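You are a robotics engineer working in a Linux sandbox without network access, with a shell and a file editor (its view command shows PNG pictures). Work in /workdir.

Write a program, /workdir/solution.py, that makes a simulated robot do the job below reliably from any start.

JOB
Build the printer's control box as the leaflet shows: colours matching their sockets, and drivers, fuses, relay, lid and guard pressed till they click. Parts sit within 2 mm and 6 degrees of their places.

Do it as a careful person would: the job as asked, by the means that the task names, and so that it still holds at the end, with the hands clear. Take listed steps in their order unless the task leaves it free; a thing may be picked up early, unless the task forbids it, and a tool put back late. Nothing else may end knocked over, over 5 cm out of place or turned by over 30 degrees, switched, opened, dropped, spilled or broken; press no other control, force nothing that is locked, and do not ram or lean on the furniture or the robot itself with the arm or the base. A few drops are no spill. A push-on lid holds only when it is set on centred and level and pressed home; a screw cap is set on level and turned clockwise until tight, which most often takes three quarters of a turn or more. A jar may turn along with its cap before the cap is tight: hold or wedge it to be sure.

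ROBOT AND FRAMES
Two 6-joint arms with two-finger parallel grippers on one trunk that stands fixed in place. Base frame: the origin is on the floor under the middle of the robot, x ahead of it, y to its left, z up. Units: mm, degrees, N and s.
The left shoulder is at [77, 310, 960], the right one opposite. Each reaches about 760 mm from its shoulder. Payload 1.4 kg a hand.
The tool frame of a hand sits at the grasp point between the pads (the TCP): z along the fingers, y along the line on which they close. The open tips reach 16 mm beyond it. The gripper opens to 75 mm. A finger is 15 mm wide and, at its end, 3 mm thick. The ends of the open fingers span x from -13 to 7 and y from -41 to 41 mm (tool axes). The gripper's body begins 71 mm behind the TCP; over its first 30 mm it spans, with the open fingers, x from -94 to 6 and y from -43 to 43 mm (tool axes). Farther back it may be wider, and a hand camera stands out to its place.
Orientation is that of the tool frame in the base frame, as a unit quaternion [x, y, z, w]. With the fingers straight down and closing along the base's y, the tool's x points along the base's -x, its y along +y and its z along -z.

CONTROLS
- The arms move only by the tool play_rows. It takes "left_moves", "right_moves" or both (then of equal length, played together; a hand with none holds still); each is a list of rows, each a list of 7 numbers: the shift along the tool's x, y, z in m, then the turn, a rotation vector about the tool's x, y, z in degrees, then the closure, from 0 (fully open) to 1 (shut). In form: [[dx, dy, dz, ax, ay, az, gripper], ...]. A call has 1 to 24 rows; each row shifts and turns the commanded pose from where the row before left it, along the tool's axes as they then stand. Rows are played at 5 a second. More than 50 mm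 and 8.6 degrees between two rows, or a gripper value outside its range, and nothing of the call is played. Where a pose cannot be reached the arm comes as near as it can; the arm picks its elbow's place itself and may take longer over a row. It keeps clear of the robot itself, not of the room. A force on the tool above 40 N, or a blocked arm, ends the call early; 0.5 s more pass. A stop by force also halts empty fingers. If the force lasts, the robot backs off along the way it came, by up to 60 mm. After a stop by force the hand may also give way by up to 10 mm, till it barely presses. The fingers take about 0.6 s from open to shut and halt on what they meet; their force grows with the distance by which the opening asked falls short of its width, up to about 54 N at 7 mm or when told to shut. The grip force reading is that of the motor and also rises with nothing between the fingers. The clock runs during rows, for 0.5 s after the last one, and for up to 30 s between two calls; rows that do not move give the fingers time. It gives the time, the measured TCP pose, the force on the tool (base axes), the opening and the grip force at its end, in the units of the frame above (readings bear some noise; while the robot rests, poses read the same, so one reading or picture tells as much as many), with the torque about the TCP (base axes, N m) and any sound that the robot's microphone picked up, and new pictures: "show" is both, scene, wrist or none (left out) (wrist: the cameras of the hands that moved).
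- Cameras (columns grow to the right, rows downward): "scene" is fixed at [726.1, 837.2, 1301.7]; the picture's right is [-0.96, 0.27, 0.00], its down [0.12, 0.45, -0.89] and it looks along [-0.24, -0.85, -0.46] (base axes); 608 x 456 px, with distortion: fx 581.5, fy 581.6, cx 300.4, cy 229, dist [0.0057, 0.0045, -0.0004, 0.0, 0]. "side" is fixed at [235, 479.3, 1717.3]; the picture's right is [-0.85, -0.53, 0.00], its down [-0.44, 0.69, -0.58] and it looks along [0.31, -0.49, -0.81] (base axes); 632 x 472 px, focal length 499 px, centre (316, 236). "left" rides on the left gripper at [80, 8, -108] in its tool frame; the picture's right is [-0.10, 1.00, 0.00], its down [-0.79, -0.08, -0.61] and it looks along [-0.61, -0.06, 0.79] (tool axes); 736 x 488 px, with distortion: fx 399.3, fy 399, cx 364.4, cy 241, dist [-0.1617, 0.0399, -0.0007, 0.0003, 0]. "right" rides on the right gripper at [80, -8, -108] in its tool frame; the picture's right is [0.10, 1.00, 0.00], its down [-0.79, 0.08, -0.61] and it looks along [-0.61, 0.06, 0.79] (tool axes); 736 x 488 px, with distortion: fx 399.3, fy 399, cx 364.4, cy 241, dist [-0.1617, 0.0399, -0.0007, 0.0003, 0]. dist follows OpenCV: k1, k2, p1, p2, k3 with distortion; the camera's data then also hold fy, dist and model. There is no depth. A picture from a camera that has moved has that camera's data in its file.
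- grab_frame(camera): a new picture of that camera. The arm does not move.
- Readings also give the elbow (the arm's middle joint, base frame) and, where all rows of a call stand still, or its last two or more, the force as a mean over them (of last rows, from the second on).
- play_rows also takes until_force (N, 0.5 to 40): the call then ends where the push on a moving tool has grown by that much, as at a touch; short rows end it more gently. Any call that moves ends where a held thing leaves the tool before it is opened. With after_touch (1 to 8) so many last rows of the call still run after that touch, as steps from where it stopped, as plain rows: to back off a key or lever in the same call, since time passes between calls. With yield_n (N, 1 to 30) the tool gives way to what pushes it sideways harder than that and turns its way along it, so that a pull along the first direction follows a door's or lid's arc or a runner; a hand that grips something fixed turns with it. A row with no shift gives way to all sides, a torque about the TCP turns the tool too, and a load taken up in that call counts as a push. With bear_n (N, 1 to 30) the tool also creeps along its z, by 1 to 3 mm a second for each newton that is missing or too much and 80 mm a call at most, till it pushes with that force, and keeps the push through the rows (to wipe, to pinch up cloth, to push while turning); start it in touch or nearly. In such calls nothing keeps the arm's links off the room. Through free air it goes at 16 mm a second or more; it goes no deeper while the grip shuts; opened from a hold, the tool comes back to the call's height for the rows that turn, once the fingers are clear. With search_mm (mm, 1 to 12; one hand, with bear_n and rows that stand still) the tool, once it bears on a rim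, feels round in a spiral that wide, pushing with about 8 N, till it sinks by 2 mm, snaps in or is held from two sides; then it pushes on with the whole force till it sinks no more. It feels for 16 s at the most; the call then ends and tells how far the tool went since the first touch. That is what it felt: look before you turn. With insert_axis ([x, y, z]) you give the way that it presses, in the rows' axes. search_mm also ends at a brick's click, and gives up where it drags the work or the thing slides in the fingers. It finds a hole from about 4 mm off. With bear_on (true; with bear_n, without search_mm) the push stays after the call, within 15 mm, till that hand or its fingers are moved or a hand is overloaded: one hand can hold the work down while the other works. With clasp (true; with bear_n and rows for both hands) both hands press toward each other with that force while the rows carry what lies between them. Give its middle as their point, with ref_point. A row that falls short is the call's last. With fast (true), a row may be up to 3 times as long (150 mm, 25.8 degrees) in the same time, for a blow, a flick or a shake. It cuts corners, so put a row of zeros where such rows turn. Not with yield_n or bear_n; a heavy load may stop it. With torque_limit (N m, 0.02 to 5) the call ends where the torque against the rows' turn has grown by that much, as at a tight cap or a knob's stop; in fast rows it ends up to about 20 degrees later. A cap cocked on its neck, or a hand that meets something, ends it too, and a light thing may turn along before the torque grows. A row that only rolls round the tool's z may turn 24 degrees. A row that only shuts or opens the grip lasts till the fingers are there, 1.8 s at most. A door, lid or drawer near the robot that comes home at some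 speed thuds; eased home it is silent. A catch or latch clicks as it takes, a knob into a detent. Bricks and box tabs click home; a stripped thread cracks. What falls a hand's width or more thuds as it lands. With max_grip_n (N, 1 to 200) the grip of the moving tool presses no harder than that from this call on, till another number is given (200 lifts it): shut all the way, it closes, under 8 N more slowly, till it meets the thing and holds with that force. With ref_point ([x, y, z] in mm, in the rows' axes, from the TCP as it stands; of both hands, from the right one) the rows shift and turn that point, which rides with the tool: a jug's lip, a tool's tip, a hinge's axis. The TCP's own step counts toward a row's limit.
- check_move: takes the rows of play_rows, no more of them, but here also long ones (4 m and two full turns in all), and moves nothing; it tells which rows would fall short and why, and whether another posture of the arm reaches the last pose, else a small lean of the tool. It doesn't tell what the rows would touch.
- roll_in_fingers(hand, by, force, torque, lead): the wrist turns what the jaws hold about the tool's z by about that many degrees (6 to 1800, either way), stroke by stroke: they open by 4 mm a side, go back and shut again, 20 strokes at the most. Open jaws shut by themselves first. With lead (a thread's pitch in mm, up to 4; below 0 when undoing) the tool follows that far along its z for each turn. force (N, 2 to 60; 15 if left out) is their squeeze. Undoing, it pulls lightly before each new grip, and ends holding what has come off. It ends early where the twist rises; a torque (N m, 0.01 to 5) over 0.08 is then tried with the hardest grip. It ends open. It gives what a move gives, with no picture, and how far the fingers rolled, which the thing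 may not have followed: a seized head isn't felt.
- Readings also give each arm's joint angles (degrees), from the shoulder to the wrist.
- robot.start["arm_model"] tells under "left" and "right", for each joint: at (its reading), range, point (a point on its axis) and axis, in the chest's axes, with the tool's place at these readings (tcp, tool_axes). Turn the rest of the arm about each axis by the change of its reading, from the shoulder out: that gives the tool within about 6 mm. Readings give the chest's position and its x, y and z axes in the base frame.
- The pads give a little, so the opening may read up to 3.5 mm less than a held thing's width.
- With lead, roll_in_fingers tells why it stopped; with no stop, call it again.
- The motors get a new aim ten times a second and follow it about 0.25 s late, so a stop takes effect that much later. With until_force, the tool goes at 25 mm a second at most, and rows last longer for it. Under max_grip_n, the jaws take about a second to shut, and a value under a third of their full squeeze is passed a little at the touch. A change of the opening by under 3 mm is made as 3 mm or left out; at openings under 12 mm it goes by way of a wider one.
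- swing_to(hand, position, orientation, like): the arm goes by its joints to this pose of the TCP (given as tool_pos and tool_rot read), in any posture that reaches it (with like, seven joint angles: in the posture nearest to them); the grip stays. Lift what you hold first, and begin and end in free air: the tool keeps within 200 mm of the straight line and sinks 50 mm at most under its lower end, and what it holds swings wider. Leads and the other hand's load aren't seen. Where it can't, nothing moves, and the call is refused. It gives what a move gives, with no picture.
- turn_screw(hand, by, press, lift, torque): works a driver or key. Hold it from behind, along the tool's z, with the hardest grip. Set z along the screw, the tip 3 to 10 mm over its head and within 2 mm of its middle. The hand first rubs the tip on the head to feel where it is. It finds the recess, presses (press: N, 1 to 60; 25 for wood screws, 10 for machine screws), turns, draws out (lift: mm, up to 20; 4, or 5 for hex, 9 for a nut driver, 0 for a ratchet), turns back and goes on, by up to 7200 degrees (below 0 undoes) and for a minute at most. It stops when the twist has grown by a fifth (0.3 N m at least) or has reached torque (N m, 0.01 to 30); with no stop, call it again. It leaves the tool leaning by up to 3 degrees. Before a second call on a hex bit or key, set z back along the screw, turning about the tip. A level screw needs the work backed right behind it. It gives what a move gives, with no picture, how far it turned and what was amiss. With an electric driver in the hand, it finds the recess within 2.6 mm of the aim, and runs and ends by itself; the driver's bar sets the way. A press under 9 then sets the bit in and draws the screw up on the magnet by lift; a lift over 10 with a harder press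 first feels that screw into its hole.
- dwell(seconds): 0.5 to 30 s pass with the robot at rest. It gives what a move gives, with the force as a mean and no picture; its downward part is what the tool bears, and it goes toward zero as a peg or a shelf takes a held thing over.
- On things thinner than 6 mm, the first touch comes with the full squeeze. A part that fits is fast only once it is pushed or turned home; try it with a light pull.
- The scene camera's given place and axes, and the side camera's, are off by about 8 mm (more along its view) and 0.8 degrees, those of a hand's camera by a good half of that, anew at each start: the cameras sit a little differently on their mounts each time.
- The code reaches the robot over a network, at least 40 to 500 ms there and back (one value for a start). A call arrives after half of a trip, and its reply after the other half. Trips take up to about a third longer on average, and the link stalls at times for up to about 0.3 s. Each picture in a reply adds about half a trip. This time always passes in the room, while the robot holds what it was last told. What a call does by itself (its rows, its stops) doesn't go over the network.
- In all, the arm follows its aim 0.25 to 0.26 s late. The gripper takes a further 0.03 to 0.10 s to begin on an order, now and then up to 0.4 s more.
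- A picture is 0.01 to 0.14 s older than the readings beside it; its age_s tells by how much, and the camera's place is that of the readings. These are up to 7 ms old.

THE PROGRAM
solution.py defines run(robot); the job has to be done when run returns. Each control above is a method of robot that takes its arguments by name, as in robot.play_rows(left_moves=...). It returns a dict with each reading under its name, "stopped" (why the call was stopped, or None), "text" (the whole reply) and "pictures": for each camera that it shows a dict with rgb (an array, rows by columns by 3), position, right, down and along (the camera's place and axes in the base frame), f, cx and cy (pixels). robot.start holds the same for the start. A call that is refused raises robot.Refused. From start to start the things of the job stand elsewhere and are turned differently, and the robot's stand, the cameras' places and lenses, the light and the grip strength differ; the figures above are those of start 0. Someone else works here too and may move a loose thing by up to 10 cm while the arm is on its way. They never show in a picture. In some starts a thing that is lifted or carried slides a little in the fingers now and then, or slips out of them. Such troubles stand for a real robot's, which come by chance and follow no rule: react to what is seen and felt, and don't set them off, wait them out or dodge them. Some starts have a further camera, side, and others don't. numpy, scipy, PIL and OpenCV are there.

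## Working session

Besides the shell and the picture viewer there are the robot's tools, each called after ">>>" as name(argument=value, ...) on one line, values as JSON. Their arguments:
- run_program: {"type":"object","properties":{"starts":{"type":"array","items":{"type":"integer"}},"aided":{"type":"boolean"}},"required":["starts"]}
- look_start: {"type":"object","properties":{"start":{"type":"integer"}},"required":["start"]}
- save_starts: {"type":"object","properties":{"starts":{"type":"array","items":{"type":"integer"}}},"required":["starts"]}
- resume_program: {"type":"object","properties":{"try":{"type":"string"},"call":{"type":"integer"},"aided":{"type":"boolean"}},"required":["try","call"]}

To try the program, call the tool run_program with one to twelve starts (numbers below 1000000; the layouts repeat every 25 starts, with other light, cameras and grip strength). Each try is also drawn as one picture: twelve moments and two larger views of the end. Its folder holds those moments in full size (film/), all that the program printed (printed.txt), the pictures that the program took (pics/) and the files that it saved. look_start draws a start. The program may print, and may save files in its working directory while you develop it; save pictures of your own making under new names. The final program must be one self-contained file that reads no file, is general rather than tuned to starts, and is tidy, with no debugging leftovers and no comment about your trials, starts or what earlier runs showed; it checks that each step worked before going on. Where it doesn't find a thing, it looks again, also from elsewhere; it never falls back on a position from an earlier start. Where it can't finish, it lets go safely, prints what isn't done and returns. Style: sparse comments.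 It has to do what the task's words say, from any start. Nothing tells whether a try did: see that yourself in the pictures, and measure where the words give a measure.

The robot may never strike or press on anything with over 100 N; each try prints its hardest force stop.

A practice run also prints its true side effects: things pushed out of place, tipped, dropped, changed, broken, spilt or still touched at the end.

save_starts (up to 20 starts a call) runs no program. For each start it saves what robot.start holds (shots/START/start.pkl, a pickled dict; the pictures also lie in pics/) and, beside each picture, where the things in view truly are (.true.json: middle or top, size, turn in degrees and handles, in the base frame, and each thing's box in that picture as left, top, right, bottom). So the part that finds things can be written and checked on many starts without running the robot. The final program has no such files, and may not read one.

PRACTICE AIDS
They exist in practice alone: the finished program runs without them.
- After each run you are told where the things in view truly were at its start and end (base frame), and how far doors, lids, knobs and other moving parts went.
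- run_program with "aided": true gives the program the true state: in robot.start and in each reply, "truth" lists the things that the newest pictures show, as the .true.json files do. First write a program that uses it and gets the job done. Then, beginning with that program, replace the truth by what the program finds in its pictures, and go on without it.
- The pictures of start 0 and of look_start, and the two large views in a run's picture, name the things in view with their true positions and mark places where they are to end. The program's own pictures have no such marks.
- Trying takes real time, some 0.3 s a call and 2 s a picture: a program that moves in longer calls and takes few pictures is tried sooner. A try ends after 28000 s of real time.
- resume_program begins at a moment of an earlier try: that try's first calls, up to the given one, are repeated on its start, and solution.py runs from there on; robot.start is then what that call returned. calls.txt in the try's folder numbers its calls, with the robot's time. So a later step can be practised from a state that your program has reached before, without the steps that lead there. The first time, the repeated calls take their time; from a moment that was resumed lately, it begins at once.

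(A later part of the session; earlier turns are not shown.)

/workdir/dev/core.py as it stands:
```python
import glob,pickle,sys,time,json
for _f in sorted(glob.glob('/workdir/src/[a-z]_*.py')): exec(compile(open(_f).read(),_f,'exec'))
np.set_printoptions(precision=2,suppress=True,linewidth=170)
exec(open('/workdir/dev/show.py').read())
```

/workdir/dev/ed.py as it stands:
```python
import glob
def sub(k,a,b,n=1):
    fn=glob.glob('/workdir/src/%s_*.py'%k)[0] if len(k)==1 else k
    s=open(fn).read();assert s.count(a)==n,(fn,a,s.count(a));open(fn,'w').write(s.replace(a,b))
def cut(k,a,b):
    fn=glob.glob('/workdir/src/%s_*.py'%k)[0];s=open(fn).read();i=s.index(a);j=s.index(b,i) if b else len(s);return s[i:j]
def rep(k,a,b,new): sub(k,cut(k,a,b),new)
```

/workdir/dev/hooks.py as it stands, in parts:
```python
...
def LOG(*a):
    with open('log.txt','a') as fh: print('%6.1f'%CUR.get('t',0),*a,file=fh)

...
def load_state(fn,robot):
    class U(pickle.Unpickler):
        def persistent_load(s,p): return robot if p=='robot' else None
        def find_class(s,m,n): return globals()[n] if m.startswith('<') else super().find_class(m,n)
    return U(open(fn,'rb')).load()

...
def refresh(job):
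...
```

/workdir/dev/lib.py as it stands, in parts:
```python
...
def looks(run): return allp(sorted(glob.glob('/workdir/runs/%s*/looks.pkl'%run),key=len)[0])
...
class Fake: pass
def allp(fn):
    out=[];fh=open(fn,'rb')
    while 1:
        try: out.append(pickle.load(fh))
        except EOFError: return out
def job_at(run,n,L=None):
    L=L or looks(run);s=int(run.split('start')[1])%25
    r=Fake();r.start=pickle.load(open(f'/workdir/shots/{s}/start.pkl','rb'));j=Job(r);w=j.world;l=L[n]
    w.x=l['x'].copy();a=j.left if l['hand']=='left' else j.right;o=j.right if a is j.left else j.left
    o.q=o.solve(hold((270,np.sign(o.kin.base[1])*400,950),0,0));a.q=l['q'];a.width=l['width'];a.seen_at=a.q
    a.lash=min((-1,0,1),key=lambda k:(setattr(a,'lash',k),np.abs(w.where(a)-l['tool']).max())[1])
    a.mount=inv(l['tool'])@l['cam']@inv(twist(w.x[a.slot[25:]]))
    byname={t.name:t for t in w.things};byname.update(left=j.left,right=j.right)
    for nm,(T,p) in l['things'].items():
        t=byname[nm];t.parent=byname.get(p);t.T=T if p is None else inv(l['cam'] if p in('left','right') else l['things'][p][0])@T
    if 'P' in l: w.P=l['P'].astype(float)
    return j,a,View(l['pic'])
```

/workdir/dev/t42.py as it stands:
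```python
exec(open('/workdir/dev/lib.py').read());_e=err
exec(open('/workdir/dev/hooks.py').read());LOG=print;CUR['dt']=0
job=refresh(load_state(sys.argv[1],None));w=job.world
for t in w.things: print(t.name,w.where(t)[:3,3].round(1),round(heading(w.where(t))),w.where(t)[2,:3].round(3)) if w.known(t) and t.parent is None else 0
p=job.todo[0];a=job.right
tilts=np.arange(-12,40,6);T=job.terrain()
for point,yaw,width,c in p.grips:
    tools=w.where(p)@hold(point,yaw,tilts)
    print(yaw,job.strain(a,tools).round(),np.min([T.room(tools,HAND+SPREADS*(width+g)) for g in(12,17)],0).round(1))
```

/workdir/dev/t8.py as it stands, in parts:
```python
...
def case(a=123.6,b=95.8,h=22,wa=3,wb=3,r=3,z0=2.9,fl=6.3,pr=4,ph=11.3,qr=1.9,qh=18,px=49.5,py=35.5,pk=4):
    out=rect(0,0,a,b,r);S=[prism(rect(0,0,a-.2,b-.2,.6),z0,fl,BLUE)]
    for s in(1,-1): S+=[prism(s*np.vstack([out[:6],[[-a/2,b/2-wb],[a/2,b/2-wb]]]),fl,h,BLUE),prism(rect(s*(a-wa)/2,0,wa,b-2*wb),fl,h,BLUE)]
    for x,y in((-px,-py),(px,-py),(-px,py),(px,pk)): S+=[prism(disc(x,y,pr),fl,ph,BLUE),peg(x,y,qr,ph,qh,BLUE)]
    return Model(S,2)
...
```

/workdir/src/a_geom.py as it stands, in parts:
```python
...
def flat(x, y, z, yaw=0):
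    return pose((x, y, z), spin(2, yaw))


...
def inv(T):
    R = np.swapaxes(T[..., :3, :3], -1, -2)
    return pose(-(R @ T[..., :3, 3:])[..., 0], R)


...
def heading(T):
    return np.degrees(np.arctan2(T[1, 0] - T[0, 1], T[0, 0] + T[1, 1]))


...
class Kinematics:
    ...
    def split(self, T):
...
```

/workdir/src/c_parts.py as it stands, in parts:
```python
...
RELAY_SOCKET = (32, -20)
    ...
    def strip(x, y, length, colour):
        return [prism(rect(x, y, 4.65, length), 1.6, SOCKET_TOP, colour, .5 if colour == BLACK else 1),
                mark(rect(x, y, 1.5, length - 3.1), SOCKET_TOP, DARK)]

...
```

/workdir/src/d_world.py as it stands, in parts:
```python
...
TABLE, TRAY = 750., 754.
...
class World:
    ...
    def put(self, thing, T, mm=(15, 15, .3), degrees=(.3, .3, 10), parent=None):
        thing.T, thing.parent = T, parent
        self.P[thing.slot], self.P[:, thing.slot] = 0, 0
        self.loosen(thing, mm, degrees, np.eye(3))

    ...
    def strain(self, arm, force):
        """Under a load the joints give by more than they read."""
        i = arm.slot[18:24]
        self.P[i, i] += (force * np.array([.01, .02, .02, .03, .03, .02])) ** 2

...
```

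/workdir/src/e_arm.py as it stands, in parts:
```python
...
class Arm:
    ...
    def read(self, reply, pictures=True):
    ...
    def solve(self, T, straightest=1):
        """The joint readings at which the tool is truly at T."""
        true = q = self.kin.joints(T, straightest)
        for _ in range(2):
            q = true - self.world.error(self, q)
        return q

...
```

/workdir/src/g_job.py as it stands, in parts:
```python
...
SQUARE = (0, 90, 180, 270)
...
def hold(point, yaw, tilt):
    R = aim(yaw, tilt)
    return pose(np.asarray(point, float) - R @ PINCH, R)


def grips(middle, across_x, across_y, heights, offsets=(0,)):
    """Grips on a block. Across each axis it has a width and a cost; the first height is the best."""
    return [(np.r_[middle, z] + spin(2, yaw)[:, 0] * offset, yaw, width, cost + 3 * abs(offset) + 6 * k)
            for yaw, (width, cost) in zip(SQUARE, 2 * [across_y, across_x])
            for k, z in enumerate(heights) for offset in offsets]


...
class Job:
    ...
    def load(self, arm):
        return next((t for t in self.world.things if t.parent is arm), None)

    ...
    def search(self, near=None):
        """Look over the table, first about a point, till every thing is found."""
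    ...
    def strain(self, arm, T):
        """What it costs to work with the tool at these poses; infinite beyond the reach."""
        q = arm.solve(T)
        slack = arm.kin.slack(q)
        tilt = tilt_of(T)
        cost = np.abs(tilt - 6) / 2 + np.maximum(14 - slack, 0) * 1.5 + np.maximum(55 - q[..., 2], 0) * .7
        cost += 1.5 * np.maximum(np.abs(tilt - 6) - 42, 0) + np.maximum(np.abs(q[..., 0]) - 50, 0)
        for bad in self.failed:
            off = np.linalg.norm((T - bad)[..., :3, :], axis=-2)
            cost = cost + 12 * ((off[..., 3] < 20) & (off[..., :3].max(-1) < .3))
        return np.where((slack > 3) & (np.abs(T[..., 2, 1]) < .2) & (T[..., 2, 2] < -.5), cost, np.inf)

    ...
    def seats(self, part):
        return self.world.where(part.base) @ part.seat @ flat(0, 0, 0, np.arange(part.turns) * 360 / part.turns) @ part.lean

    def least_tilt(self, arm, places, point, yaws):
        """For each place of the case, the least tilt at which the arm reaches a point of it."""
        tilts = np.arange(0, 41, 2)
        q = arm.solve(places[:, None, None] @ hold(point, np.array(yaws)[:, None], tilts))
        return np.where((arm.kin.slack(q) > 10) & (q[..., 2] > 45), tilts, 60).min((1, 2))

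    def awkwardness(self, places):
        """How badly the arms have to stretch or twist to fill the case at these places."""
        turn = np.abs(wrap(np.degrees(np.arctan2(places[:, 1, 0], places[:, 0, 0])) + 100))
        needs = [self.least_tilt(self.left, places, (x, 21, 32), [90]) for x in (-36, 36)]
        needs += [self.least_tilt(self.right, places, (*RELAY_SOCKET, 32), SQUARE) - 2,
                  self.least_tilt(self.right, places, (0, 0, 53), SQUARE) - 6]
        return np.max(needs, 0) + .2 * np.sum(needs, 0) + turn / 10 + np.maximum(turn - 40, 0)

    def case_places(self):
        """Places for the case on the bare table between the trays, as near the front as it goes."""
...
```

```bash
cd /workdir; python dev/t42.py runs/028_start19/state_380_guard.pkl; sed -n 25,50p runs/028_start19/log.txt; cat dev/lk.py; ls shots/19/pics; python - <<'E'
import json,glob
for f in glob.glob('/workdir/shots/19/pics/*true.json')[:2]:
    d=json.load(open(f))
    for t in (d if isinstance(d,list) else d.get('things',d)): print(t)
    break
E
```

```text
case [369.1 -73.1 748.1] -90 [-0.   -0.01  1.  ]
guard [ 492.5 -489.   752.5] 74 [-0.  0.  1.]
tray [432.2 167.8 749.8] 86 [-0.  0.  1.]
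tray [ 429.  -355.1  750. ] 89 [-0.  0.  1.]
0 [ 9.  6.  3.  0.  3.  6.  9. 12. 18.] [-4.4 -4.  -3.6 -4.2 -4.7 -5.2 -5.7 -6.1 -6.4]
90 [inf inf inf inf inf inf inf inf inf] [-4.3 -3.9 -3.6 -4.2 -4.7 -5.2 -5.7 -6.  -6.3]
180 [ 9.  6.  3.  0.  3.  6.  9. 12. 15.] [-4.3 -4.  -3.6 -4.2 -4.8 -5.3 -5.7 -6.1 -6.4]
270 [inf inf 11.  0.  3.  6.  9. 12. 15.] [-4.3 -4.  -3.6 -4.1 -4.7 -5.2 -5.6 -6.  -6.3]
 120.2   look012 l 
 120.2   ident red fuse [569. 432. 764.] None 0.29 c0.52 n72 s1  cpu 1.9
 127.0   look013 l 
 127.0   ident red fuse [411. 281. 764.] lead 15 0.80 c0.86 n51 s0 yaw 86 up [ 0. -0.  1.] cpu 1.5
 132.1   look014 l 
 132.1   ident yellow fuse [476. 276. 764.] lead 13 0.90 c0.84 n51 s0 yaw 86 up [0. 0. 1.] cpu 1.6
 139.0   look015 l 
 150.8   look016 r 
 161.9   look017 l 
 173.0   look018 r 
 173.0   ident lid [ 425. -279.  782.] lead 234 0.82 c0.93 n386 s2 yaw 89 up [-0.  0.  1.] cpu 1.5
 179.4   look019 r 
 179.4   ident guard [ 496. -487.  757.] lead 130 0.94 c1.00 n324 s2 yaw 74 up [-0.  0.  1.] cpu 0.7
 191.4   look020 l 
 203.8   look021 r 
 203.8   ident relay [ 416. -501.  765.] lead 18 0.74 c0.91 n120 s1 yaw -92 up [ 1.  0. -0.] cpu 2.8
 210.3   look022 r 
 210.3   ident fan [ 377. -431.  758.] lead 74 0.71 c1.00 n198 s1 yaw 31 up [-0. -0.  1.] cpu 0.6
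 215.7   look023 r 
 215.7   tray [ 429. -355.  750.] 88
 215.7 SEARCHED 213s cpu 63
 215.7 PLAN case right w 3.0 tilt 6 6 [ 29.  50.  79.  50.  83. -59.] [ 43.  34. 109.  35.  84. -44.] to [373. -71. 750.] yaw -90 up 1.00 cpu 0.1
 223.0   look024 r case 0.71,s2 n306
 226.4   look025 r case 0.63,s5 n337
 229.6   look026 r case 0.54,s3/0.54,s2 n348
 242.8   creep True 8
import sys,cv2,numpy as np,glob
exec(open('/workdir/dev/show.py').read())
d=glob.glob('/workdir/runs/%s*'%sys.argv[1])[0];ns=[int(a) for a in sys.argv[2].split(',')];mode=sys.argv[3] if len(sys.argv)>3 else 'f'
ims=[cv2.imread(f'{d}/look{n:03d}.jpg') for n in ns]
if mode=='c': sheet([i[250:700,340:840] for i in ims],3,'/workdir/v/a.png',label=ns)
else: sheet(ims,2 if len(ns)<5 else 3,'/workdir/v/a.png',.7 if len(ns)<5 else .5,label=ns)
000_left.json
000_left.png
000_left.true.json
000_right.json
000_right.png
000_right.true.json
000_scene.json
000_scene.png
000_scene.true.json
000_side.json
000_side.png
000_side.true.json
{'name': 'controller case', 'centre': [493.0, -100.0, 761.0], 'size': [124.0, 96.0, 22.0], 'yaw': -89.0, 'tilt': 0, 'foot_top_z': [750.0, 772.0], 'box': [299, 200, 360, 255]}
{'name': 'main board', 'centre': [423.0, 89.0, 765.0], 'size': [110.0, 82.0, 22.0], 'yaw': -94.0, 'tilt': 0, 'foot_top_z': [754.0, 776.0], 'box': [235, 160, 263, 197]}
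{'name': 'case fan', 'centre': [363.0, -431.0, 759.0], 'size': [40.0, 40.0, 10.0], 'yaw': 120.0, 'tilt': 0, 'foot_top_z': [754.0, 764.0], 'box': [314, 375, 350, 411]}
{'name': 'stepper driver', 'centre': [398.0, 231.0, 765.0], 'size': [15.0, 20.0, 22.0], 'yaw': -94.0, 'tilt': 0, 'foot_top_z': [754.0, 776.0], 'box': [223, 133, 233, 146]}
{'name': 'stepper driver', 'centre': [395.0, 189.0, 765.0], 'size': [15.0, 20.0, 22.0], 'yaw': -94.0, 'tilt': 0, 'foot_top_z': [754.0, 776.0], 'box': [227, 144, 237, 154]}
{'name': 'stepper driver', 'centre': [463.0, 227.0, 765.0], 'size': [15.0, 20.0, 22.0], 'yaw': -94.0, 'tilt': 0, 'foot_top_z': [754.0, 776.0], 'box': [251, 128, 261, 139]}
{'name': 'stepper driver', 'centre': [460.0, 185.0, 765.0], 'size': [15.0, 20.0, 22.0], 'yaw': -94.0, 'tilt': 0, 'foot_top_z': [754.0, 776.0], 'box': [255, 138, 264, 145]}
{'name': 'blade fuse', 'centre': [401.0, 279.0, 764.0], 'size': [6.0, 19.0, 20.0], 'yaw': -94.0, 'tilt': 2, 'foot_top_z': [754.0, 774.0], 'box': [219, 123, 228, 130]}
{'name': 'blade fuse', 'centre': [466.0, 274.0, 764.0], 'size': [6.0, 19.0, 20.0], 'yaw': -94.0, 'tilt': 2, 'foot_top_z': [754.0, 774.0], 'box': [246, 118, 255, 125]}
{'name': 'relay', 'centre': [402.0, -504.0, 762.0], 'size': [16.0, 19.0, 22.0], 'yaw': -94.0, 'tilt': 90, 'foot_top_z': [754.0, 769.0], 'box': [369, 414, 386, 436]}
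{'name': 'case lid', 'centre': [426.0, -277.0, 781.0], 'size': [124.0, 96.0, 55.0], 'yaw': -92.0, 'tilt': 0, 'foot_top_z': [754.0, 809.0], 'box': [290, 261, 370, 340]}
{'name': 'fan guard', 'centre': [481.0, -489.0, 758.0], 'size': [40.0, 40.0, 9.0], 'yaw': -17.0, 'tilt': 0, 'foot_top_z': [754.0, 763.0], 'box': [404, 383, 437, 413]}
{'name': 'lid tray', 'centre': [419.0, -354.0, 754.0], 'size': [330.0, 200.0, 9.0], 'yaw': -92.0, 'tilt': 0, 'foot_top_z': [750.0, 759.0], 'box': [256, 253, 449, 459]}
{'name': 'board tray', 'centre': [424.0, 167.0, 755.0], 'size': [330.0, 200.0, 10.0], 'yaw': -94.0, 'tilt': 0, 'foot_top_z': [750.0, 760.0], 'box': [191, 108, 282, 215]}
{'name': 'soldering iron', 'centre': [675.0, -340.0, 789.0], 'size': [18.0, 200.0, 18.0], 'yaw': -90.0, 'tilt': 2, 'foot_top_z': [778.0, 801.0], 'box': [423, 255, 525, 297]}
{'name': 'soldering iron cord', 'centre': [656.0, -278.0, 756.0], 'corners': [[800.0, -315.0, 775.0], [748.0, -234.0, 753.0], [542.0, -278.0, 753.0], [551.0, -336.0, 767.0]], 'top_z': 786.0, 'box': [388, 238, 525, 304]}
```

```bash
cd /workdir; grep -l "left the tool" runs/*/log.txt; for f in $(grep -l "left the tool" runs/*/log.txt); do echo == $f; grep -B5 -A9 "TROUBLE.*left the tool" $f | cut -c1-230; done
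```

```text
runs/028_start11/log.txt
runs/028_start16/log.txt
== runs/028_start11/log.txt
 226.3   look028 l board 0.64,s0 n577
 237.7   creep True 7
 242.8   look029 l board 0.61,s0 n600
 242.8  took board 19.2 [ 0.11  0.73  0.34 -0.04 -0.38  0.14]
 245.1    >> ['stopped in row 5 (left hand): the held thing left the tool; the commanded pose is now the measured one']
 246.1 TROUBLE the left arm was stopped: stopped in row 5 (left hand): the held thing left the tool; the commanded pose is now the measured one
 248.3 PLAN board left w 20 tilt 7 6 [21. 41. 81. 51. 91.  3.] [32. 46. 83. 45. 92. 12.] to [421.  68. 760.] yaw -113 up 1.00 cpu 0.0
 248.3  took board 0.0 [ 0. -0. -0.  0.  0.  0.]
 250.9   look030 l board NO 0.06,s1/0.06,s1/0.06,s0 n645
 250.9 TROUBLE the board is not where it was
 258.4   look031 l 
 262.2   look032 l 
 262.2   ident board [450. 197. 765.] lead 351 0.66 c0.56 n819 s26 yaw -101 up [0. 0. 1.] cpu 2.5
 262.2 SEARCHED 8s cpu 3
 262.2 PLAN board left w 20 tilt 6 6 [13. 44. 88. 41. 89.  5.] [32. 46. 83. 45. 91. 12.] to [421.  68. 759.] yaw -113 up 1.00 cpu 0.0
== runs/028_start16/log.txt
1104.4   look129 r fan 0.77,s1 n178
1113.5   creep True 5
1119.3   look130 r fan 0.69,s0 n150
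1119.3  took fan 39.5 [ 0.68 -0.03  0.32 -0.31  0.36  0.19]
1123.7    >> ['stopped in row 11 (right hand): the held thing left the tool; the commanded pose is now the measured one']
1124.7 TROUBLE the right arm was stopped: stopped in row 11 (right hand): the held thing left the tool; the commanded pose is now the measured one
1127.0 PLAN fan right w 40 tilt 6 5 [ 16.  50.  65.  62.  86. -44.] [32. 52. 63. 59. 93. 28.] to [441. -43. 806.] yaw 1 up 1.00 cpu 0.0
1127.0  took fan 0.0 [-0. -0. -0.  0.  0.  0.]
1131.7   look131 r fan NO 0.07,s0/0.20,s27/0.22,s33 n128
1131.7 TROUBLE the fan is not where it was
1139.5   look132 r 
1153.6   look133 l 
1159.2   look134 l 
1165.3   look135 l 
1178.5   look136 r 
--
1280.6   look151 r guard 0.88,s2 n307
1284.3   creep True 2
1289.5   look152 r guard 0.84,s0 n283
1289.5  took guard 39.3 [-0.3   0.    0.03  0.09  0.24  0.19]
1293.9    >> ['stopped in row 16 (right hand): the held thing left the tool; the commanded pose is now the measured one']
1295.0 TROUBLE the right arm was stopped: stopped in row 16 (right hand): the held thing left the tool; the commanded pose is now the measured one
1297.1 PLAN guard right w 40 tilt 6 7 [ 24.  50.  63.  65.  85. -58.] [ 36.  51.  63.  62.  85. -58.] to [441. -43. 816.] yaw 91 up 1.00 cpu 0.0
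1297.1  took guard 0.0 [ 0. -0.  0.  0.  0.  0.]
1300.8   look153 r guard NO 0.06,s1/0.13,s18/0.13,s15 n222
1300.8 TROUBLE the guard is not where it was
1308.7   look154 r 
1313.2   look155 r 
1313.2   ident guard [ 494. -165.  757.] lead 138 0.93 c1.00 n335 s3 yaw 72 up [0. 0. 1.] cpu 0.6
1313.2 SEARCHED 9s cpu 1
1313.2 PLAN guard right w 40 tilt 6 6 [15. 56. 69. 49. 94. 29.] [ 35.  51.  63.  63.  85. -58.] to [441. -43. 816.] yaw -179 up 1.00 cpu 0.0
```

```bash
cd /workdir; cat dev/t40.py; python dev/t40.py 027; python dev/t40.py 028; cat dev/sm.py
```

```text
exec(open('/workdir/dev/lib.py').read())
tot=0
for pat in sys.argv[1:]:
 for d in sorted(glob.glob('/workdir/runs/%s*/looks.pkl'%pat)):
    L=allp(d);prev={}
    for l in L:
        now={}
        for nm,(T,p) in l['things'].items():
            if p==l['hand']:
                H=now[nm]=inv(l['tool'])@T
                if nm in prev:
                    tot+=1;e=untwist(pose(-PINCH)@H@inv(prev[nm])@pose(PINCH))*[1,1,1,57.3,57.3,57.3]
                    if np.abs(e[:3]).max()>1 or np.abs(e[3:]).max()>2.5: print(d.split('/')[-2],l['n'],nm,e.round(1),l['width'])
        prev=now
print(tot)
027_start10 74 red fuse [ 0.7 -0.1 -1.7  0.2 -1.4 -0.2] 5.4
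027_start10 103 relay [-1.  -0.2  1.5  0.1  3.9 -0.2] 14.6
027_start12 79 red fuse [ 4.1 -0.   2.1 -0.2  0.4  0.1] 5.4
027_start5 22 case [ 0.4 -0.1  6.4  0.9 -1.  -0.2] 2.3
027_start5 134 fan [ 0.3  0.   1.9 -0.2 -2.   0.3] 39.5
027_start8 102 relay [ 0.1 -0.2 -1.2  0.  -3.  -0.2] 18.0
027_start9 107 lid [-0.1 -0.  -0.4 -0.   3.  -0. ] 51.5
027_start9 128 guard [ 0.8 -0.   4.   0.2 -0.3  0.1] 39.0
285
028_start11 125 lid [ 0.4 -0.1  5.9 -0.3  0.4  0. ] 51.2
028_start13 113 fan [ 0.9 -0.   4.6 -0.  -0.7  0. ] 39.3
411
import sys,glob,re
for pat in sys.argv[1:]:
  for d in sorted(glob.glob('/workdir/runs/%s*'%pat),key=lambda d:(d.split('_')[0],int(d.split('start')[1]))):
    try: L=open(d+'/log.txt').read().split('\n')
    except OSError: continue
    out=[];force=None;lined=0;nud=0;low=[]
    for l in L:
        w=l.split()
        if len(w)<2: continue
        if w[1]=='press': force=w[2]
        if w[1]=='lined': lined+=1
        if w[1]=='creep': nud+=int(w[3])
        if w[1]=='SEARCHED': out.append('S'+w[2])
        if w[1]=='set': out.append('set:'+w[2])
        if w[1]=='TROUBLE': out.append('\n     T@%s[%s]'%(w[0],' '.join(w[2:])[:60]))
        if w[1]=='NOT': out.append('NOTHOME@'+w[0])
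        if w[1]=='HOME': out.append('%s%s:%s%s'%(w[2][:3],w[3] if w[2]=='driver' else '',force,'x%d'%lined if lined>1 else ''));lined=0
    print(d.split('/')[-1],'t',L[-2].split()[0],'looks',sum(' look' in l for l in L),'nudges',nud,' '.join(out))
```

```bash
cd /workdir; awk '/PLAN lid/{f=1} f' runs/028_start11/log.txt | cut -c1-170 | head -120
```

```text
 944.1 PLAN lid right w 52 tilt 3 3 [ 27.  40.  90.  42.  90. -21.] [  51.   61.   49.   66.   88. -105.] to [418.  64. 765.] yaw -114 up 1.00 cpu 0.0
 950.4   look121 r lid 0.82,s2 n390
 953.6   look122 r lid 0.74,s7 n366
 956.8   look123 r lid 0.67,s7 n352
 958.5   creep True 1
 963.3   look124 r lid 0.62,s1 n343
 963.3  took lid 51.5 [-0.12 -1.01 -0.25  0.07  0.14 -0.08]
 970.7   look125 r lid 0.11,s0/0.54,s9/0.54,s1 n342
 970.7       + case 0.66,s7 n239
 970.7       + board NO 0.39,s3/0.40,s0/0.44,s1 n233
 977.1   look126 r lid 0.61,s1 n344
 977.1       + case 0.63,s2 n140
 979.9   look127 r lid 0.63,s1 n345
 979.9       + case 0.63,s3 n134
 985.7   creep False 3
 989.2   look128 r lid 0.64,s1 n344
 989.2       + case 0.65,s5 n101
 993.2   creep False 2
 993.2  lined lid (0, 0) [ 1.36 -1.04  1.83  0.26 -0.32  0.02]
 995.1   sink [ 1.5  -1.36  2.86] [ 1.72  1.76 -1.63]
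 999.9   look129 r lid 0.64,s1 n345
 999.9       + case 0.63,s0 n133
1003.8   creep False 2
1007.2   look130 r lid 0.63,s1 n345
1007.2       + case 0.60,s1 n103
1007.2   creep False 0
1010.7   look131 r lid 0.63,s1 n345
1010.7       + case 0.63,s0 n110
1010.7   creep False 0
1014.3   look132 r lid 0.63,s0 n345
1014.3       + case 0.64,s1 n137
1016.4   creep False 1
1019.8   look133 r lid 0.63,s0 n345
1019.8       + case 0.63,s2 n102
1019.8   creep False 0
1023.4   look134 r lid 0.62,s0 n345
1023.4       + case 0.55,s1/0.56,s0 n130
1023.4  lined lid (0, 0) [ 5.35 -1.82  6.77 -0.56 -2.04  0.01]
1026.3   sink [ 7.04 -3.21  3.2 ] [-0.87 -0.87  2.57]
1031.3   look135 r lid 0.63,s0 n345
1031.3       + case 0.66,s1 n107
1034.9   creep False 2
1034.9  lined lid (0, 0) [ 1.3  -1.76  1.87 -0.15 -0.33  0.11]
1036.8   sink [ 1.79 -1.9   2.71] [ 1.52  1.34 -1.87]
1041.7   look136 r lid 0.62,s0 n344
1041.7       + case 0.64,s0 n104
1045.6   creep False 2
1049.0   look137 r lid 0.63,s0 n344
1049.0       + case 0.60,s0 n105
1049.0   creep False 0
1052.6   look138 r lid 0.62,s0 n344
1052.6       + case 0.61,s1 n114
1059.8   creep False 4
1063.2   look139 r lid 0.63,s0 n344
1063.2       + case 0.60,s2 n105
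1063.2   creep False 0
1066.8   look140 r lid 0.63,s0 n344
1066.8       + case 0.64,s0 n138
1068.9   creep False 1
1072.3   look141 r lid 0.61,s0 n344
1072.3       + case 0.64,s0 n133
1072.3  lined lid (0, 1) [ 4.9  -1.73  8.57 -0.66 -0.9  -0.12]
1074.3   sink [ 8.92 -3.87  3.2 ] [-3.26 -3.78  1.67]
1079.3   look142 r lid 0.62,s1 n344
1079.3       + case 0.49,s0/0.51,s0 n130
1083.6   creep False 2
1087.0   look143 r lid 0.62,s0 n344
1087.0       + case 0.65,s1 n102
1095.4   creep False 5
1098.8   look144 r lid 0.61,s0 n345
1098.8       + case 0.66,s0 n134
1103.8   creep False 3
1103.8  lined lid (0, -1) [ 0.57 -0.87  4.68 -0.42 -0.26 -0.11]
1105.7   sink [ 1.9  -1.38  0.18] [0.11 0.73 2.62]
1107.3   press 3 -0.67 [ 1.35 -1.48] [1.86 3.6  9.08]
1109.0   press 7 -1.44 [ 1.37 -1.99] [ 1.26  2.68 12.83]
1110.7   press 11 -2.22 [ 1.33 -2.61] [ 0.39  0.99 14.36]
1112.4   press 15 -3.18 [ 1.51 -3.41] [ 0.59  1.98 19.28]
1114.0    >> ['heard: snap']
1114.0   press 18 -5.38 [ 2.46 -4.73] [ 0.68  1.57 21.48]
1120.7   look145 r case 0.64,s0 n67; lid 0.78,s1 n374
1120.7 HOME lid [ 0.08 -0.08 -0.03  0.02 -0.02 -0.02]
1120.7 PLAN fan right w 40 tilt 3 3 [  2.  38. 101.  33.  89. -54.] [  51.   60.   47.   68.   88. -105.] to [418.  65. 804.] yaw 156 up 1.00 cpu 0.0
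1127.8   look146 r fan 0.68,s1 n189
1131.0   look147 r fan 0.68,s2 n185
1134.3   look148 r fan 0.69,s0 n180
1136.4   creep True 1
1141.8   look149 r fan 0.70,s0 n153
1141.8  took fan 39.6 [ 0.06 -0.01 -0.53 -0.02  0.5   0.1 ]
1148.7   look150 r fan 0.58,s1 n153
1148.7       + lid 0.76,s1 n282
1151.8   look151 r fan 0.57,s0 n153
1151.8       + lid 0.71,s4 n270
1161.3   creep False 6
1164.7   look152 r fan 0.55,s0/0.55,s0 n153
1164.7       + lid 0.71,s23 n266
1164.7   creep False 0
1168.4   look153 r fan 0.56,s0 n153
1168.4       + lid 0.73,s3 n281
1170.5   creep False 1
1173.8   look154 r fan 0.59,s0 n153
1173.8       + lid 0.71,s12 n263
1173.8   creep False 0
1177.4   look155 r fan 0.54,s1/0.55,s0 n152
1177.4       + lid 0.69,s0 n274
1177.4   creep False 0
1181.2   look156 r fan 0.57,s0 n152
1181.2       + lid 0.73,s7 n280
1181.2  lined fan (0, 0) [-0.31 -1.16 28.79  1.35 -0.05  0.3 ]
1183.2   sink [ 1.9   2.74 16.4 ] [-0.01  0.21  0.7 ]
1188.1   look157 r fan 0.55,s0/0.56,s0 n152
1188.1       + lid 0.71,s2 n272
1191.9   creep False 2
1195.2   look158 r fan 0.59,s0 n152
1195.2       + lid 0.71,s2 n271
1205.5   creep False 6
1208.8   look159 r fan 0.57,s0 n152
1208.8       + lid 0.72,s2 n258
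1208.8   creep False 0
1212.3   look160 r fan 0.59,s0 n152
```

```bash
cd /workdir; cat > dev/t43.py <<'E'
exec(open('/workdir/dev/lib.py').read());np.set_printoptions(precision=2,suppress=True,linewidth=200)
L=looks(sys.argv[1]);a,b=map(int,sys.argv[2:4]);nm,base=sys.argv[4:6]
for l in L[a:b]:
    g=inv(l['things'][base][0])@l['things'][nm][0]
    print(l['n'],l['call'],l['q'],l['tool'][:3,3],g[:3,3])
q0=L[a]['q']
N=allp(glob.glob('/workdir/runs/%s*/nudges.pkl'%sys.argv[1])[0])
for n in N[-int(sys.argv[6]):]:
    if np.abs(n[1]-q0).max()<6: print(n[6],n[1],'want',n[2],'got',n[3],'drag',n[4][0],n[4][1])
E
python dev/t43.py 028_start11 150 160 fan lid 60 | cut -c1-260 | head -48
```

```text
150 477 [  50.28   61.69   35.54   78.97   87.57 -105.24] [422.    61.01 862.98] [ 2.09  3.24 77.9 ]
151 478 [  50.85   60.69   42.24   73.75   87.65 -104.74] [417.78  60.31 842.46] [ 4.82 -0.17 57.28]
152 486 [  50.91   61.01   41.92   74.3    88.32 -104.49] [416.37  59.77 841.09] [ 5.98 -1.14 55.88]
153 488 [  50.84   60.85   40.55   75.74   88.29 -104.48] [417.74  59.31 848.29] [ 5.66  0.31 63.05]
154 491 [  50.91   63.12   37.84   76.3    87.88 -104.92] [419.16  63.85 840.84] [ 0.96 -0.42 55.63]
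155 493 [  50.91   64.21   35.85   78.34   87.91 -104.94] [416.67  60.91 839.68] [ 5.36 -1.7  54.48]
156 495 [  50.79   64.75   31.9    80.42   87.81 -104.99] [420.23  64.78 851.74] [ 0.04 -0.09 66.51]
157 498 [  50.65   61.33   40.49   74.75   87.35 -104.75] [418.42  63.39 844.96] [ 1.74 -1.2  59.74]
158 502 [  50.91   61.45   40.57   75.02   87.71 -104.97] [416.88  62.28 842.93] [ 3.62 -2.14 57.68]
159 510 [  50.74   62.04   40.04   74.64   87.74 -105.04] [419.64  63.06 840.02] [ 1.69  0.14 54.78]
1 [  50.84   60.85   40.55   75.74   88.29 -104.48] want [ 0.    0.76 -0.91 -0.96 -0.52 -0.21] got [ 0.09  1.53 -1.27 -1.29 -0.52 -0.38] drag [ 0.    0.06 -0.07  0.    0.01 -0.02] [ 0.   -0.1   0.26 -0.03 -0.02 -0.  ]
1 [  50.65   61.33   40.49   74.75   87.35 -104.75] want [ 0.    0.4  -1.11  0.    0.28  0.  ] got [ 0.12  0.57 -0.75 -0.41  0.22  0.22] drag [ 0.   -0.03 -0.02  0.    0.   -0.  ] [ 0.   -0.02  0.02 -0.04 -0.   -0.02]
2 [  50.77   61.9    39.73   74.33   87.57 -104.53] want [ 0.   -0.42  0.17  0.    0.22 -0.16] got [ 0.19 -1.07  2.55 -1.01  0.1  -0.4 ] drag [ 0.   -0.12 -0.02  0.    0.03 -0.  ] [ 0.   -0.02  0.2  -0.04 -0.   -0.02]
1 [  50.91   61.45   40.57   75.02   87.71 -104.97] want [ 0.    0.43 -1.54  0.    0.    0.09] got [ 0.09 -0.04 -0.24 -0.74  0.02  0.41] drag [ 0.   -0.07 -0.13  0.    0.06 -0.  ] [ 0.   -0.13  0.12 -0.03 -0.   -0.08]
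2 [  51.01   61.4    40.33   74.27   87.73 -104.55] want [ 0.    0.   -0.32  0.    0.   -0.15] got [-0.13  0.    0.61 -0.14 -0.17 -0.35] drag [ 0.    0.13 -0.13  0.    0.06 -0.16] [ 0.   -0.13  0.32 -0.03 -0.   -0.08]
3 [  50.88   61.41   40.94   74.14   87.56 -104.91] want [ 0.   -0.12 -0.69  0.    0.08  0.  ] got [-0.07 -0.23 -0.39 -0.05  0.04 -0.06] drag [ 0.    0.13 -0.13  0.    0.06 -0.16] [ 0.   -0.13  0.52 -0.03 -0.   -0.18]
4 [  50.81   61.18   40.55   74.09   87.6  -104.97] want [ 0.    0.07 -0.24  0.    0.    0.  ] got [ 0.08 -0.02  0.14 -0.03  0.06  0.07] drag [ 0.    0.13 -0.13  0.    0.08 -0.16] [ 0.   -0.19  0.67 -0.03 -0.   -0.18]
5 [  50.88   61.16   40.69   74.06   87.66 -104.9 ] want [ 0.    0.08 -0.35  0.    0.    0.  ] got [ 0.06  0.18  0.27  0.12 -0.1  -0.06] drag [ 0.    0.23 -0.13  0.    0.08 -0.16] [ 0.   -0.19  0.8  -0.03 -0.   -0.18]
6 [  50.94   61.33   40.96   74.18   87.56 -104.96] want [ 0.    0.   -0.8   0.    0.14  0.15] got [-0.   -0.11  0.73 -0.57  0.16  0.1 ] drag [ 0.    0.18 -0.13  0.    0.08 -0.16] [ 0.   -0.19  0.8  -0.03 -0.   -0.18]
1 [  50.74   61.74   38.73   76.62   87.76 -105.06] want [ 0.    0.32  0.   -1.25  0.    0.  ] got [ 0.1  -0.39  1.55 -1.97 -0.05  0.11] drag [ 0.    0.07 -0.05  0.    0.02 -0.05] [ 0.   -0.07  0.29 -0.01 -0.   -0.07]
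2 [  50.84   61.35   40.28   74.65   87.71 -104.95] want [ 0.    0.26 -0.56  0.    0.1   0.  ] got [ 0.04  0.16 -0.31 -0.32  0.15  0.04] drag [ 0.    0.27 -0.05  0.    0.02 -0.05] [ 0.   -0.07  0.29 -0.21 -0.   -0.07]
3 [  50.88   61.51   39.97   74.33   87.86 -104.9 ] want [ 0.   -0.11  0.16  0.    0.    0.  ] got [-0.06 -0.01  1.11  0.08 -0.05 -0.08] drag [ 0.    0.31 -0.05  0.   -0.   -0.05] [ 0.   -0.07  0.42 -0.21 -0.   -0.07]
1 [  50.72   60.91   39.37   77.58   87.39 -105.05] want [ 0.    1.59 -1.58 -1.58  0.27  0.  ] got [ 0.11  1.34  0.22 -3.25  0.27  0.09] drag [ 0.    0.04 -0.03  0.   -0.   -0.01] [ 0.    0.    0.05 -0.03 -0.   -0.01]
```

```bash
cd /workdir; cat src/a_geom.py | sed -n 85,175p; cat > dev/t44.py <<'E'
exec(open('/workdir/dev/lib.py').read());_e=err
exec(open('/workdir/dev/hooks.py').read());LOG=print;CUR['dt']=0
job=refresh(load_state(sys.argv[1],None));w=job.world
p=job.todo[0];a=job.right
for a in job.arms:
  for S in job.seats(p):
    for tilt in (3,9,15,21):
        T=S@hold(p.grips[0][0],0,tilt);print(a.name,round(heading(S)),tilt,a.solve(T).round(),job.strain(a,T[None]).round(1))
E
python dev/t44.py runs/028_start11/state_*_fan.pkl
```

```text
    return np.degrees(np.arctan2(T[1, 0] - T[0, 1], T[0, 0] + T[1, 1]))


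def angle(T):
    return np.degrees(np.arccos(np.clip((np.trace(T[:3, :3]) - 1) / 2, -1, 1)))


def spread(mm, degrees):
    return np.diag(np.r_[np.ones(3) * mm, np.ones(3) * np.radians(degrees)] ** 2)


def between(A, B, share):
    share = np.asarray(share, float)[..., None]
    turn = rotvec(A[:3, :3].T @ B[:3, :3])
    return pose(A[:3, 3] + share * (B[:3, 3] - A[:3, 3]), A[:3, :3] @ rot(share * turn))


DOWN = np.diag([-1., 1, -1])
UP = np.array([0., 0, 1])


def aim(yaw, tilt):
    """Tool axes with the fingers down, leaning forward (away from the camera) by tilt."""
    return spin(2, yaw) @ spin(1, -np.asarray(tilt, float)) @ DOWN


class Kinematics:
    """Closed-form model: a vertical joint, three pitch joints, then yaw and roll."""

    def __init__(self, start, hand):
        model, used = start['arm_model'][hand], [0, 1, 3, 4, 5, 6]
        chest = pose(start['chest position'], np.array(start['chest axes'], float).T)
        P = xf(chest, np.array(model['point'])[used])
        A = unit(np.array(model['axis'])[used] @ chest[:3, :3].T)
        T = chest @ pose(model['tcp'], Rotation.from_matrix(np.array(model['tool_axes']).T).as_matrix())
        self.q0, self.limits = np.array(model['at'], float)[used], np.array(model['range'], float)[used]
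        self.base = P[0]
        centre = P[5] + A[5] * ((P[4] - P[5]) @ A[5])
        self.wrist = xf(inv(T), centre)
        azimuth, pitch = self.split(T)[:2]
        plane = (np.vstack([P, centre]) - self.base) @ spin(2, azimuth)
        c = plane[:, 0] + 1j * plane[:, 2]
        self.shoulder, self.links = c[1], (abs(c[2] - c[1]), abs(c[3] - c[2]))
        self.stub = (c[6] - c[3]) * np.exp(1j * np.radians(pitch))
        M = spin(2, azimuth) @ spin(1, pitch)
        self.signs = np.sign([A[0, 2], *(A[1:4] @ M[:, 1]), A[4] @ M[:, 0], -A[5] @ T[:3, 2]])
        self.zero = self.q0 - self.signs * self.angles(T)

    def split(self, T):
        w = xf(T, self.wrist) - self.base
        azimuth = np.degrees(np.arctan2(w[..., 1], w[..., 0]))
        R = spin(2, -azimuth) @ T[..., :3, :3] @ DOWN
        pitch, yaw, roll = np.degrees([np.arctan2(R[..., 0, 2], R[..., 2, 2]),
                                       np.arcsin(np.clip(-R[..., 1, 2], -1, 1)),
                                       np.arctan2(R[..., 1, 0], R[..., 1, 1])])
        return azimuth, pitch, yaw, roll, np.hypot(w[..., 0], w[..., 1]) + 1j * w[..., 2]

    def angles(self, T, straightest=1):
        azimuth, pitch, yaw, roll, w = self.split(T)
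        c = w - self.stub * np.exp(-1j * np.radians(pitch)) - self.shoulder
        a, b = self.links
        d = np.clip(np.abs(c), abs(a - b) + 1, abs(a + b * np.exp(1j * np.radians(straightest))))
        upper = -np.degrees(np.angle(c) + np.arccos((a * a + d * d - b * b) / (2 * a * d)))
        fore = -np.degrees(np.angle(c) - np.arccos((b * b + d * d - a * a) / (2 * b * d)))
        return np.stack([azimuth, upper, fore - upper, pitch - fore, yaw, roll], -1)

    def joints(self, T, straightest=1):
        """Joint angles for tool poses; a pose that needs a straighter elbow is drawn toward the shoulder."""
        return self.zero + self.signs * self.angles(T, straightest)

    def chain(self, q):
        a = (q - self.zero) * self.signs
        pitch = np.cumsum(a[..., 1:4], -1)
        return a, pitch[..., 2], np.exp(-1j * np.radians(pitch)) * [*self.links, self.stub]

    def tool(self, q):
        a, pitch, links = self.chain(q)
        w = self.shoulder + links.sum(-1)
        Z = spin(2, a[..., 0])
        R = Z @ spin(1, pitch) @ spin(0, a[..., 4]) @ spin(2, a[..., 5]) @ DOWN
        return pose(self.base + Z[..., 0] * w.real[..., None] + UP * w.imag[..., None] - R @ self.wrist, R)

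    def jacobian(self, q):
        """Twist of the tool, in its own axes, for a degree of each joint."""
        return untwist(inv(self.tool(q)) @ self.tool(q + .01 * np.eye(6))).T * 100

    def slack(self, q):
        """About how many degrees are left to a joint's end, to a stretched elbow or to the trunk."""
        ends = np.minimum(q - self.limits[:, 0] - [0, 0, 24, 0, 20, 0], self.limits[:, 1] - q - [0, 0, 16, 0, 0, 0])
        ahead = xf(self.tool(q), [(0, 0, 0), (80, 0, -108)])[..., 0] - self.base[0] - [185, 98]
        return np.minimum(ends.min(-1), ahead.min(-1) / 2)
left -114 3 [ 36.  43.  81.  55.  88. -74.] [1.4]
left -114 9 [ 34.  42.  83.  54.  82. -76.] [1.6]
left -114 15 [ 31.  41.  84.  53.  76. -79.] [4.6]
left -114 21 [ 29.  40.  85.  52.  70. -81.] [7.6]
left -24 3 [31. 48. 71. 57. 91. 11.] [1.6]
left -24 9 [32. 42. 82. 47. 92. 11.] [1.4]
left -24 15 [32. 37. 91. 37. 93. 11.] [4.4]
left -24 21 [ 32.  32. 100.  27.  94.  11.] [7.4]
left 66 3 [27. 41. 84. 55. 93. 97.] [1.6]
left 66 9 [30. 41. 83. 56. 99. 99.] [1.4]
left 66 15 [ 33.  42.  81.  59. 105. 102.] [4.4]
left 66 21 [ 35.  44.  79.  61. 111. 105.] [9.3]
left 156 3 [  33.   36.   93.   54.   90. -168.] [inf]
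left 156 9 [  32.   41.   84.   64.   89. -168.] [inf]
left 156 15 [  32.   47.   74.   74.   88. -169.] [inf]
left 156 21 [  31.   54.   62.   85.   87. -169.] [inf]
right -114 3 [ 46.  54.  59.  64.  92. 160.] [inf]
right -114 9 [ 47.  63.  41.  78.  94. 161.] [inf]
right -114 15 [ 48.  77.  14.  98.  96. 162.] [inf]
right -114 21 [ 48.  78.  14. 102.  98. 163.] [inf]
right -24 3 [44. 72. 23. 77. 94. 68.] [inf]
right -24 9 [46. 65. 38. 68. 99. 70.] [17.2]
right -24 15 [ 48.  61.  46.  63. 105.  71.] [10.8]
right -24 21 [ 50.  58.  52.  58. 111.  73.] [9.4]
right 66 3 [ 49.  77.  14.  80.  90. -17.] [inf]
right 66 9 [ 48.  66.  36.  64.  88. -17.] [21.4]
right 66 15 [ 47.  56.  56.  49.  86. -18.] [4.4]
right 66 21 [ 46.  49.  70.  36.  83. -18.] [7.4]
right 156 3 [  51.   60.   47.   68.   88. -105.] [8.7]
right 156 9 [  49.   64.   40.   74.   82. -107.] [16.8]
right 156 15 [  47.   70.   27.   82.   77. -109.] [inf]
right 156 21 [  45.   77.   14.   92.   71. -112.] [inf]
```

```bash
cd /workdir; for r in 027 028; do for d in runs/${r}_*; do echo -n "$d "; python - $d <<'E'
import sys,re
out=[];case=''
for l in open(sys.argv[1]+'/log.txt'):
    m=re.search(r'PLAN (\w+ ?\w*) (left|right) w \S+ tilt (\S+) (\S+) \[(.*?)\] \[(.*?)\] to \[(.*?)\] yaw (\S+) up',l)
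    if m:
        q=[float(x) for x in m[6].split()];p=[float(x) for x in m[7].split()]
        if m[1].strip()=='board': case=(p[:2],m[8])
        if p[2]>758 and abs(p[1])<150: out.append('%s%s:%d/%s'%(m[1][:3],m[2][0],q[2],m[4]))
print(case,' '.join(out))
E
done; done
```

```text
runs/027_start0 ([465.0, -26.0], '-90') boal:52/12 dril:51/12 dril:56/18 dril:53/21 dril:57/31 redl:59/6 yell:59/9 relr:68/6 lidr:54/9 fanr:58/12 guar:57/12
runs/027_start10 ([384.0, -22.0], '-90') boal:71/6 dril:72/6 dril:65/5 dril:56/5 dril:51/12 redl:85/5 yell:80/5 relr:45/39 rell:64/5 lidr:78/5 lidr:79/6 fanr:79/6 guar:77/6
runs/027_start11  
runs/027_start12 ([353.0, -13.0], '-98') boal:82/6 dril:80/5 dril:75/5 dril:69/5 dril:57/6 redl:93/5
runs/027_start13 ([399.0, 3.0], '-90') boal:74/6 dril:75/6 dril:69/6 dril:61/6 dril:53/9 redl:88/6 yell:84/6
runs/027_start5 ([347.0, 58.0], '-98') boal:101/6 dril:98/6 dril:94/6 dril:90/6 dril:79/3 redl:109/6 yell:107/6 relr:92/6 rell:98/6 lidr:68/6 fanr:66/6 guar:62/6
runs/027_start8 ([455.0, 27.0], '-90') boal:59/6 dril:59/6 dril:58/9 dril:57/12 dril:57/19 redl:76/6 yell:77/9 rell:56/6 rell:56/5 lidr:54/15 fanr:52/15 guar:51/15
runs/027_start9 ([409.0, 35.0], '-90') boal:80/6 dril:78/5 dril:72/5 dril:66/5 dril:54/6 redl:91/5 yell:88/5 relr:72/5 lidr:51/6 fanr:56/9 guar:55/9
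runs/028_start11 ([421.0, 68.0], '-113') boal:83/6 boal:83/6 boal:83/6 dril:73/6 dril:71/6 dril:69/6 dril:59/4 redl:89/6 yell:88/6 relr:63/6 lidr:49/3 fanr:47/3 guar:49/0
runs/028_start12 ([352.0, -8.0], '-98') boal:83/6 dril:82/6 dril:77/5 dril:70/5 dril:59/6 redl:94/5 yell:91/5 relr:101/5 lidr:86/5 fanr:84/6 guar:83/6
runs/028_start13 ([398.0, -1.0], '-90') boal:74/6 dril:74/6 dril:67/6 dril:60/6 dril:51/9 redl:88/6 yell:84/6 relr:87/6 lidr:71/6 fanr:70/6 guar:69/6
runs/028_start15 ([394.0, 97.0], '-90') boal:96/6 dril:93/6 dril:90/6 dril:85/6 dril:68/1 redl:105/6 yell:103/6 relr:58/6 lidr:50/15 fanr:56/18 guar:55/18
runs/028_start16 ([444.0, -47.0], '-91') boal:53/12 dril:54/12 dril:58/18 dril:54/21 dril:55/30 redl:62/5 yell:56/6 relr:37/-7 rell:56/18 lidr:63/5 fanr:64/6 fanr:63/5 fanr:64/6 guar:63/6 guar:63/7 guar:63/6
runs/028_start17 ([361.0, 76.0], '-98') boal:101/6 dril:98/6 dril:95/6 dril:91/6 dril:80/3 redl:109/5 yell:107/5 relr:75/5 lidr:55/6 fanr:54/6 guar:53/6
runs/028_start18 ([464.0, 20.0], '-90') boal:52/6 dril:54/9 dril:53/12 dril:52/15 dril:52/22 redl:67/6 yell:73/12 relr:55/6 lidr:50/15 fanr:55/18 guar:54/17
runs/028_start19 ([370.0, -73.0], '-90') boal:57/6 dril:64/6 dril:53/6 dril:53/12 dril:51/22 redl:77/6 yell:71/6 relr:108/6 lidr:96/6 fanr:96/6
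```

```bash
cd /workdir; cat > dev/t45.py <<'E'
exec(open('/workdir/dev/lib.py').read())
import json
def truth(s):
    out={}
    for f in glob.glob(f'/workdir/shots/{s}/pics/*true.json'):
        d=json.load(open(f))
        for t in (d if isinstance(d,list) else d.get('things',d)): out.setdefault(t['name'],t)
    return out
for s in range(25):
    r=Fake();r.start=pickle.load(open(f'/workdir/shots/{s}/start.pkl','rb'));j=Job(r);w=j.world;t=truth(s)
    for th,nm in ((j.case,'controller case'),(j.trays[0],'lid tray'),(j.trays[1],'board tray')):
        w.put(th,flat(*t[nm]['centre'][:2],TABLE,t[nm]['yaw']))
    P=j.case_places();c=j.awkwardness(P);b=P[c.argmin()];now=j.awkwardness(j.case.T[None])[0]
    B=j.case.T if now<c.min()+8 else b
    nd=[j.least_tilt(j.left,B[None],(x,21,32),[90])[0] for x in(-36,36)]+[j.least_tilt(j.right,B[None],(*RELAY_SOCKET,32),SQUARE)[0],j.least_tilt(j.right,B[None],(0,0,53),(0,180))[0]]
    print(s,'now',j.case.T[:2,3],round(heading(j.case.T)),round(now),'best',b[:2,3].round(),round(heading(b)),round(c.min()),'stay' if B is not b else '',nd)
E
python dev/t45.py
```

```text
0 now [602. -50.] -179 141 best [472. -28.] -90 35  [np.int64(14), np.int64(26), np.int64(0), np.int64(6)]
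1 now [472.  55.] 102 226 best [425.  67.] -112 0  [np.int64(0), np.int64(0), np.int64(0), np.int64(14)]
2 now [567.   1.] -83 88 best [457.  43.] -90 15  [np.int64(0), np.int64(10), np.int64(2), np.int64(16)]
3 now [398.   9.] 15 169 best [374.  -2.] -98 -1  [np.int64(0), np.int64(0), np.int64(0), np.int64(0)]Traceback (most recent call last):
  File "/workdir/dev/t45.py", line 12, in <module>
    w.put(th,flat(*t[nm]['centre'][:2],TABLE,t[nm]['yaw']))
                   ~^^^^
KeyError: 'board tray'
```

```bash
cd /workdir; python - <<'E'
exec(open('/workdir/dev/ed.py').read())
sub('g',"""        cost = np.abs(tilt - 6) / 2 + np.maximum(14 - slack, 0) * 1.5 + np.maximum(55 - q[..., 2], 0) * .7
""","""        cost = np.abs(tilt - 6) / 2 + np.maximum(14 - slack, 0) * 1.5 + np.interp(q[..., 2], (0, 52, 58), (90, 3.6, 0))
""")
sub('g',"(q[..., 2] > 45), tilts, 60)","(q[..., 2] > 50), tilts, 60)")
sub('g',"self.least_tilt(self.right, places, (0, 0, 53), SQUARE) - 6]","self.least_tilt(self.right, places, (0, 0, 53), (0, 180))]")
sub('/workdir/dev/t45.py',"    for th,nm in","    if not all(k in t for k in ('controller case','lid tray','board tray')): print(s,'-');continue\n    for th,nm in")
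sub('/workdir/dev/t45.py',"else '',nd)","else '',np.array(nd))")
E
python dev/t45.py
```

```text
0 now [602. -50.] -179 143 best [472. -28.] -90 39  [16 28  0  8]
1 now [472.  55.] 102 230 best [425.  61.] -67 3  [0 0 0 0]
2 now [567.   1.] -83 97 best [457.  19.] -90 24  [ 6 16  0 14]
3 now [398.   9.] 15 170 best [374.   4.] -98 0  [0 0 0 0]
4 -
5 now [404.  60.] 55 220 best [358.  39.] -98 0  [0 0 0 0]
6 now [411. -39.] -89 23 best [325. -41.] -98 0  [0 0 0 0]
7 now [540. -40.] -167 119 best [464. -18.] -90 33  [12 24  0  8]
8 now [598. -17.] -77 104 best [465.  14.] -90 27  [ 8 18  0 16]
9 now [513.   6.] -15 136 best [414.  19.] -90 8  [0 6 0 2]
10 now [485. -49.] 7 163 best [393. -23.] -90 13  [ 0 10  0  0]
11 now [457.  36.] -151 38 best [411.  29.] -90 6  [0 4 0 4]
12 now [526. -32.] 159 163 best [366.  -3.] -98 0  [0 0 0 0]
13 now [519. -11.] -16 134 best [405. -10.] -90 13  [ 0 10  0  0]
14 now [418. -34.] 155 114 best [356. -13.] -90 1  [0 0 0 0]
15 -
16 now [ 531. -108.] 86 242 best [451. -56.] -90 40  [16 30  0  0]
17 now [463.  45.] 28 192 best [359.  21.] -98 0  [0 0 0 0]
18 now [600.  -7.] -13 163 best [466.  16.] -90 27  [ 8 18  2 16]
19 now [ 493. -100.] -89 80 best [372. -70.] -98 19  [ 2 16  0  0]
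20 -
21 now [438.   4.] 96 228 best [369.   1.] -98 0  [0 0 0 0]
22 -
23 now [546. -96.] -15 145 best [400. -57.] -90 25  [ 4 20  0  0]
24 now [449.   8.] -36 102 best [415.  25.] -90 9  [0 6 0 4]
```

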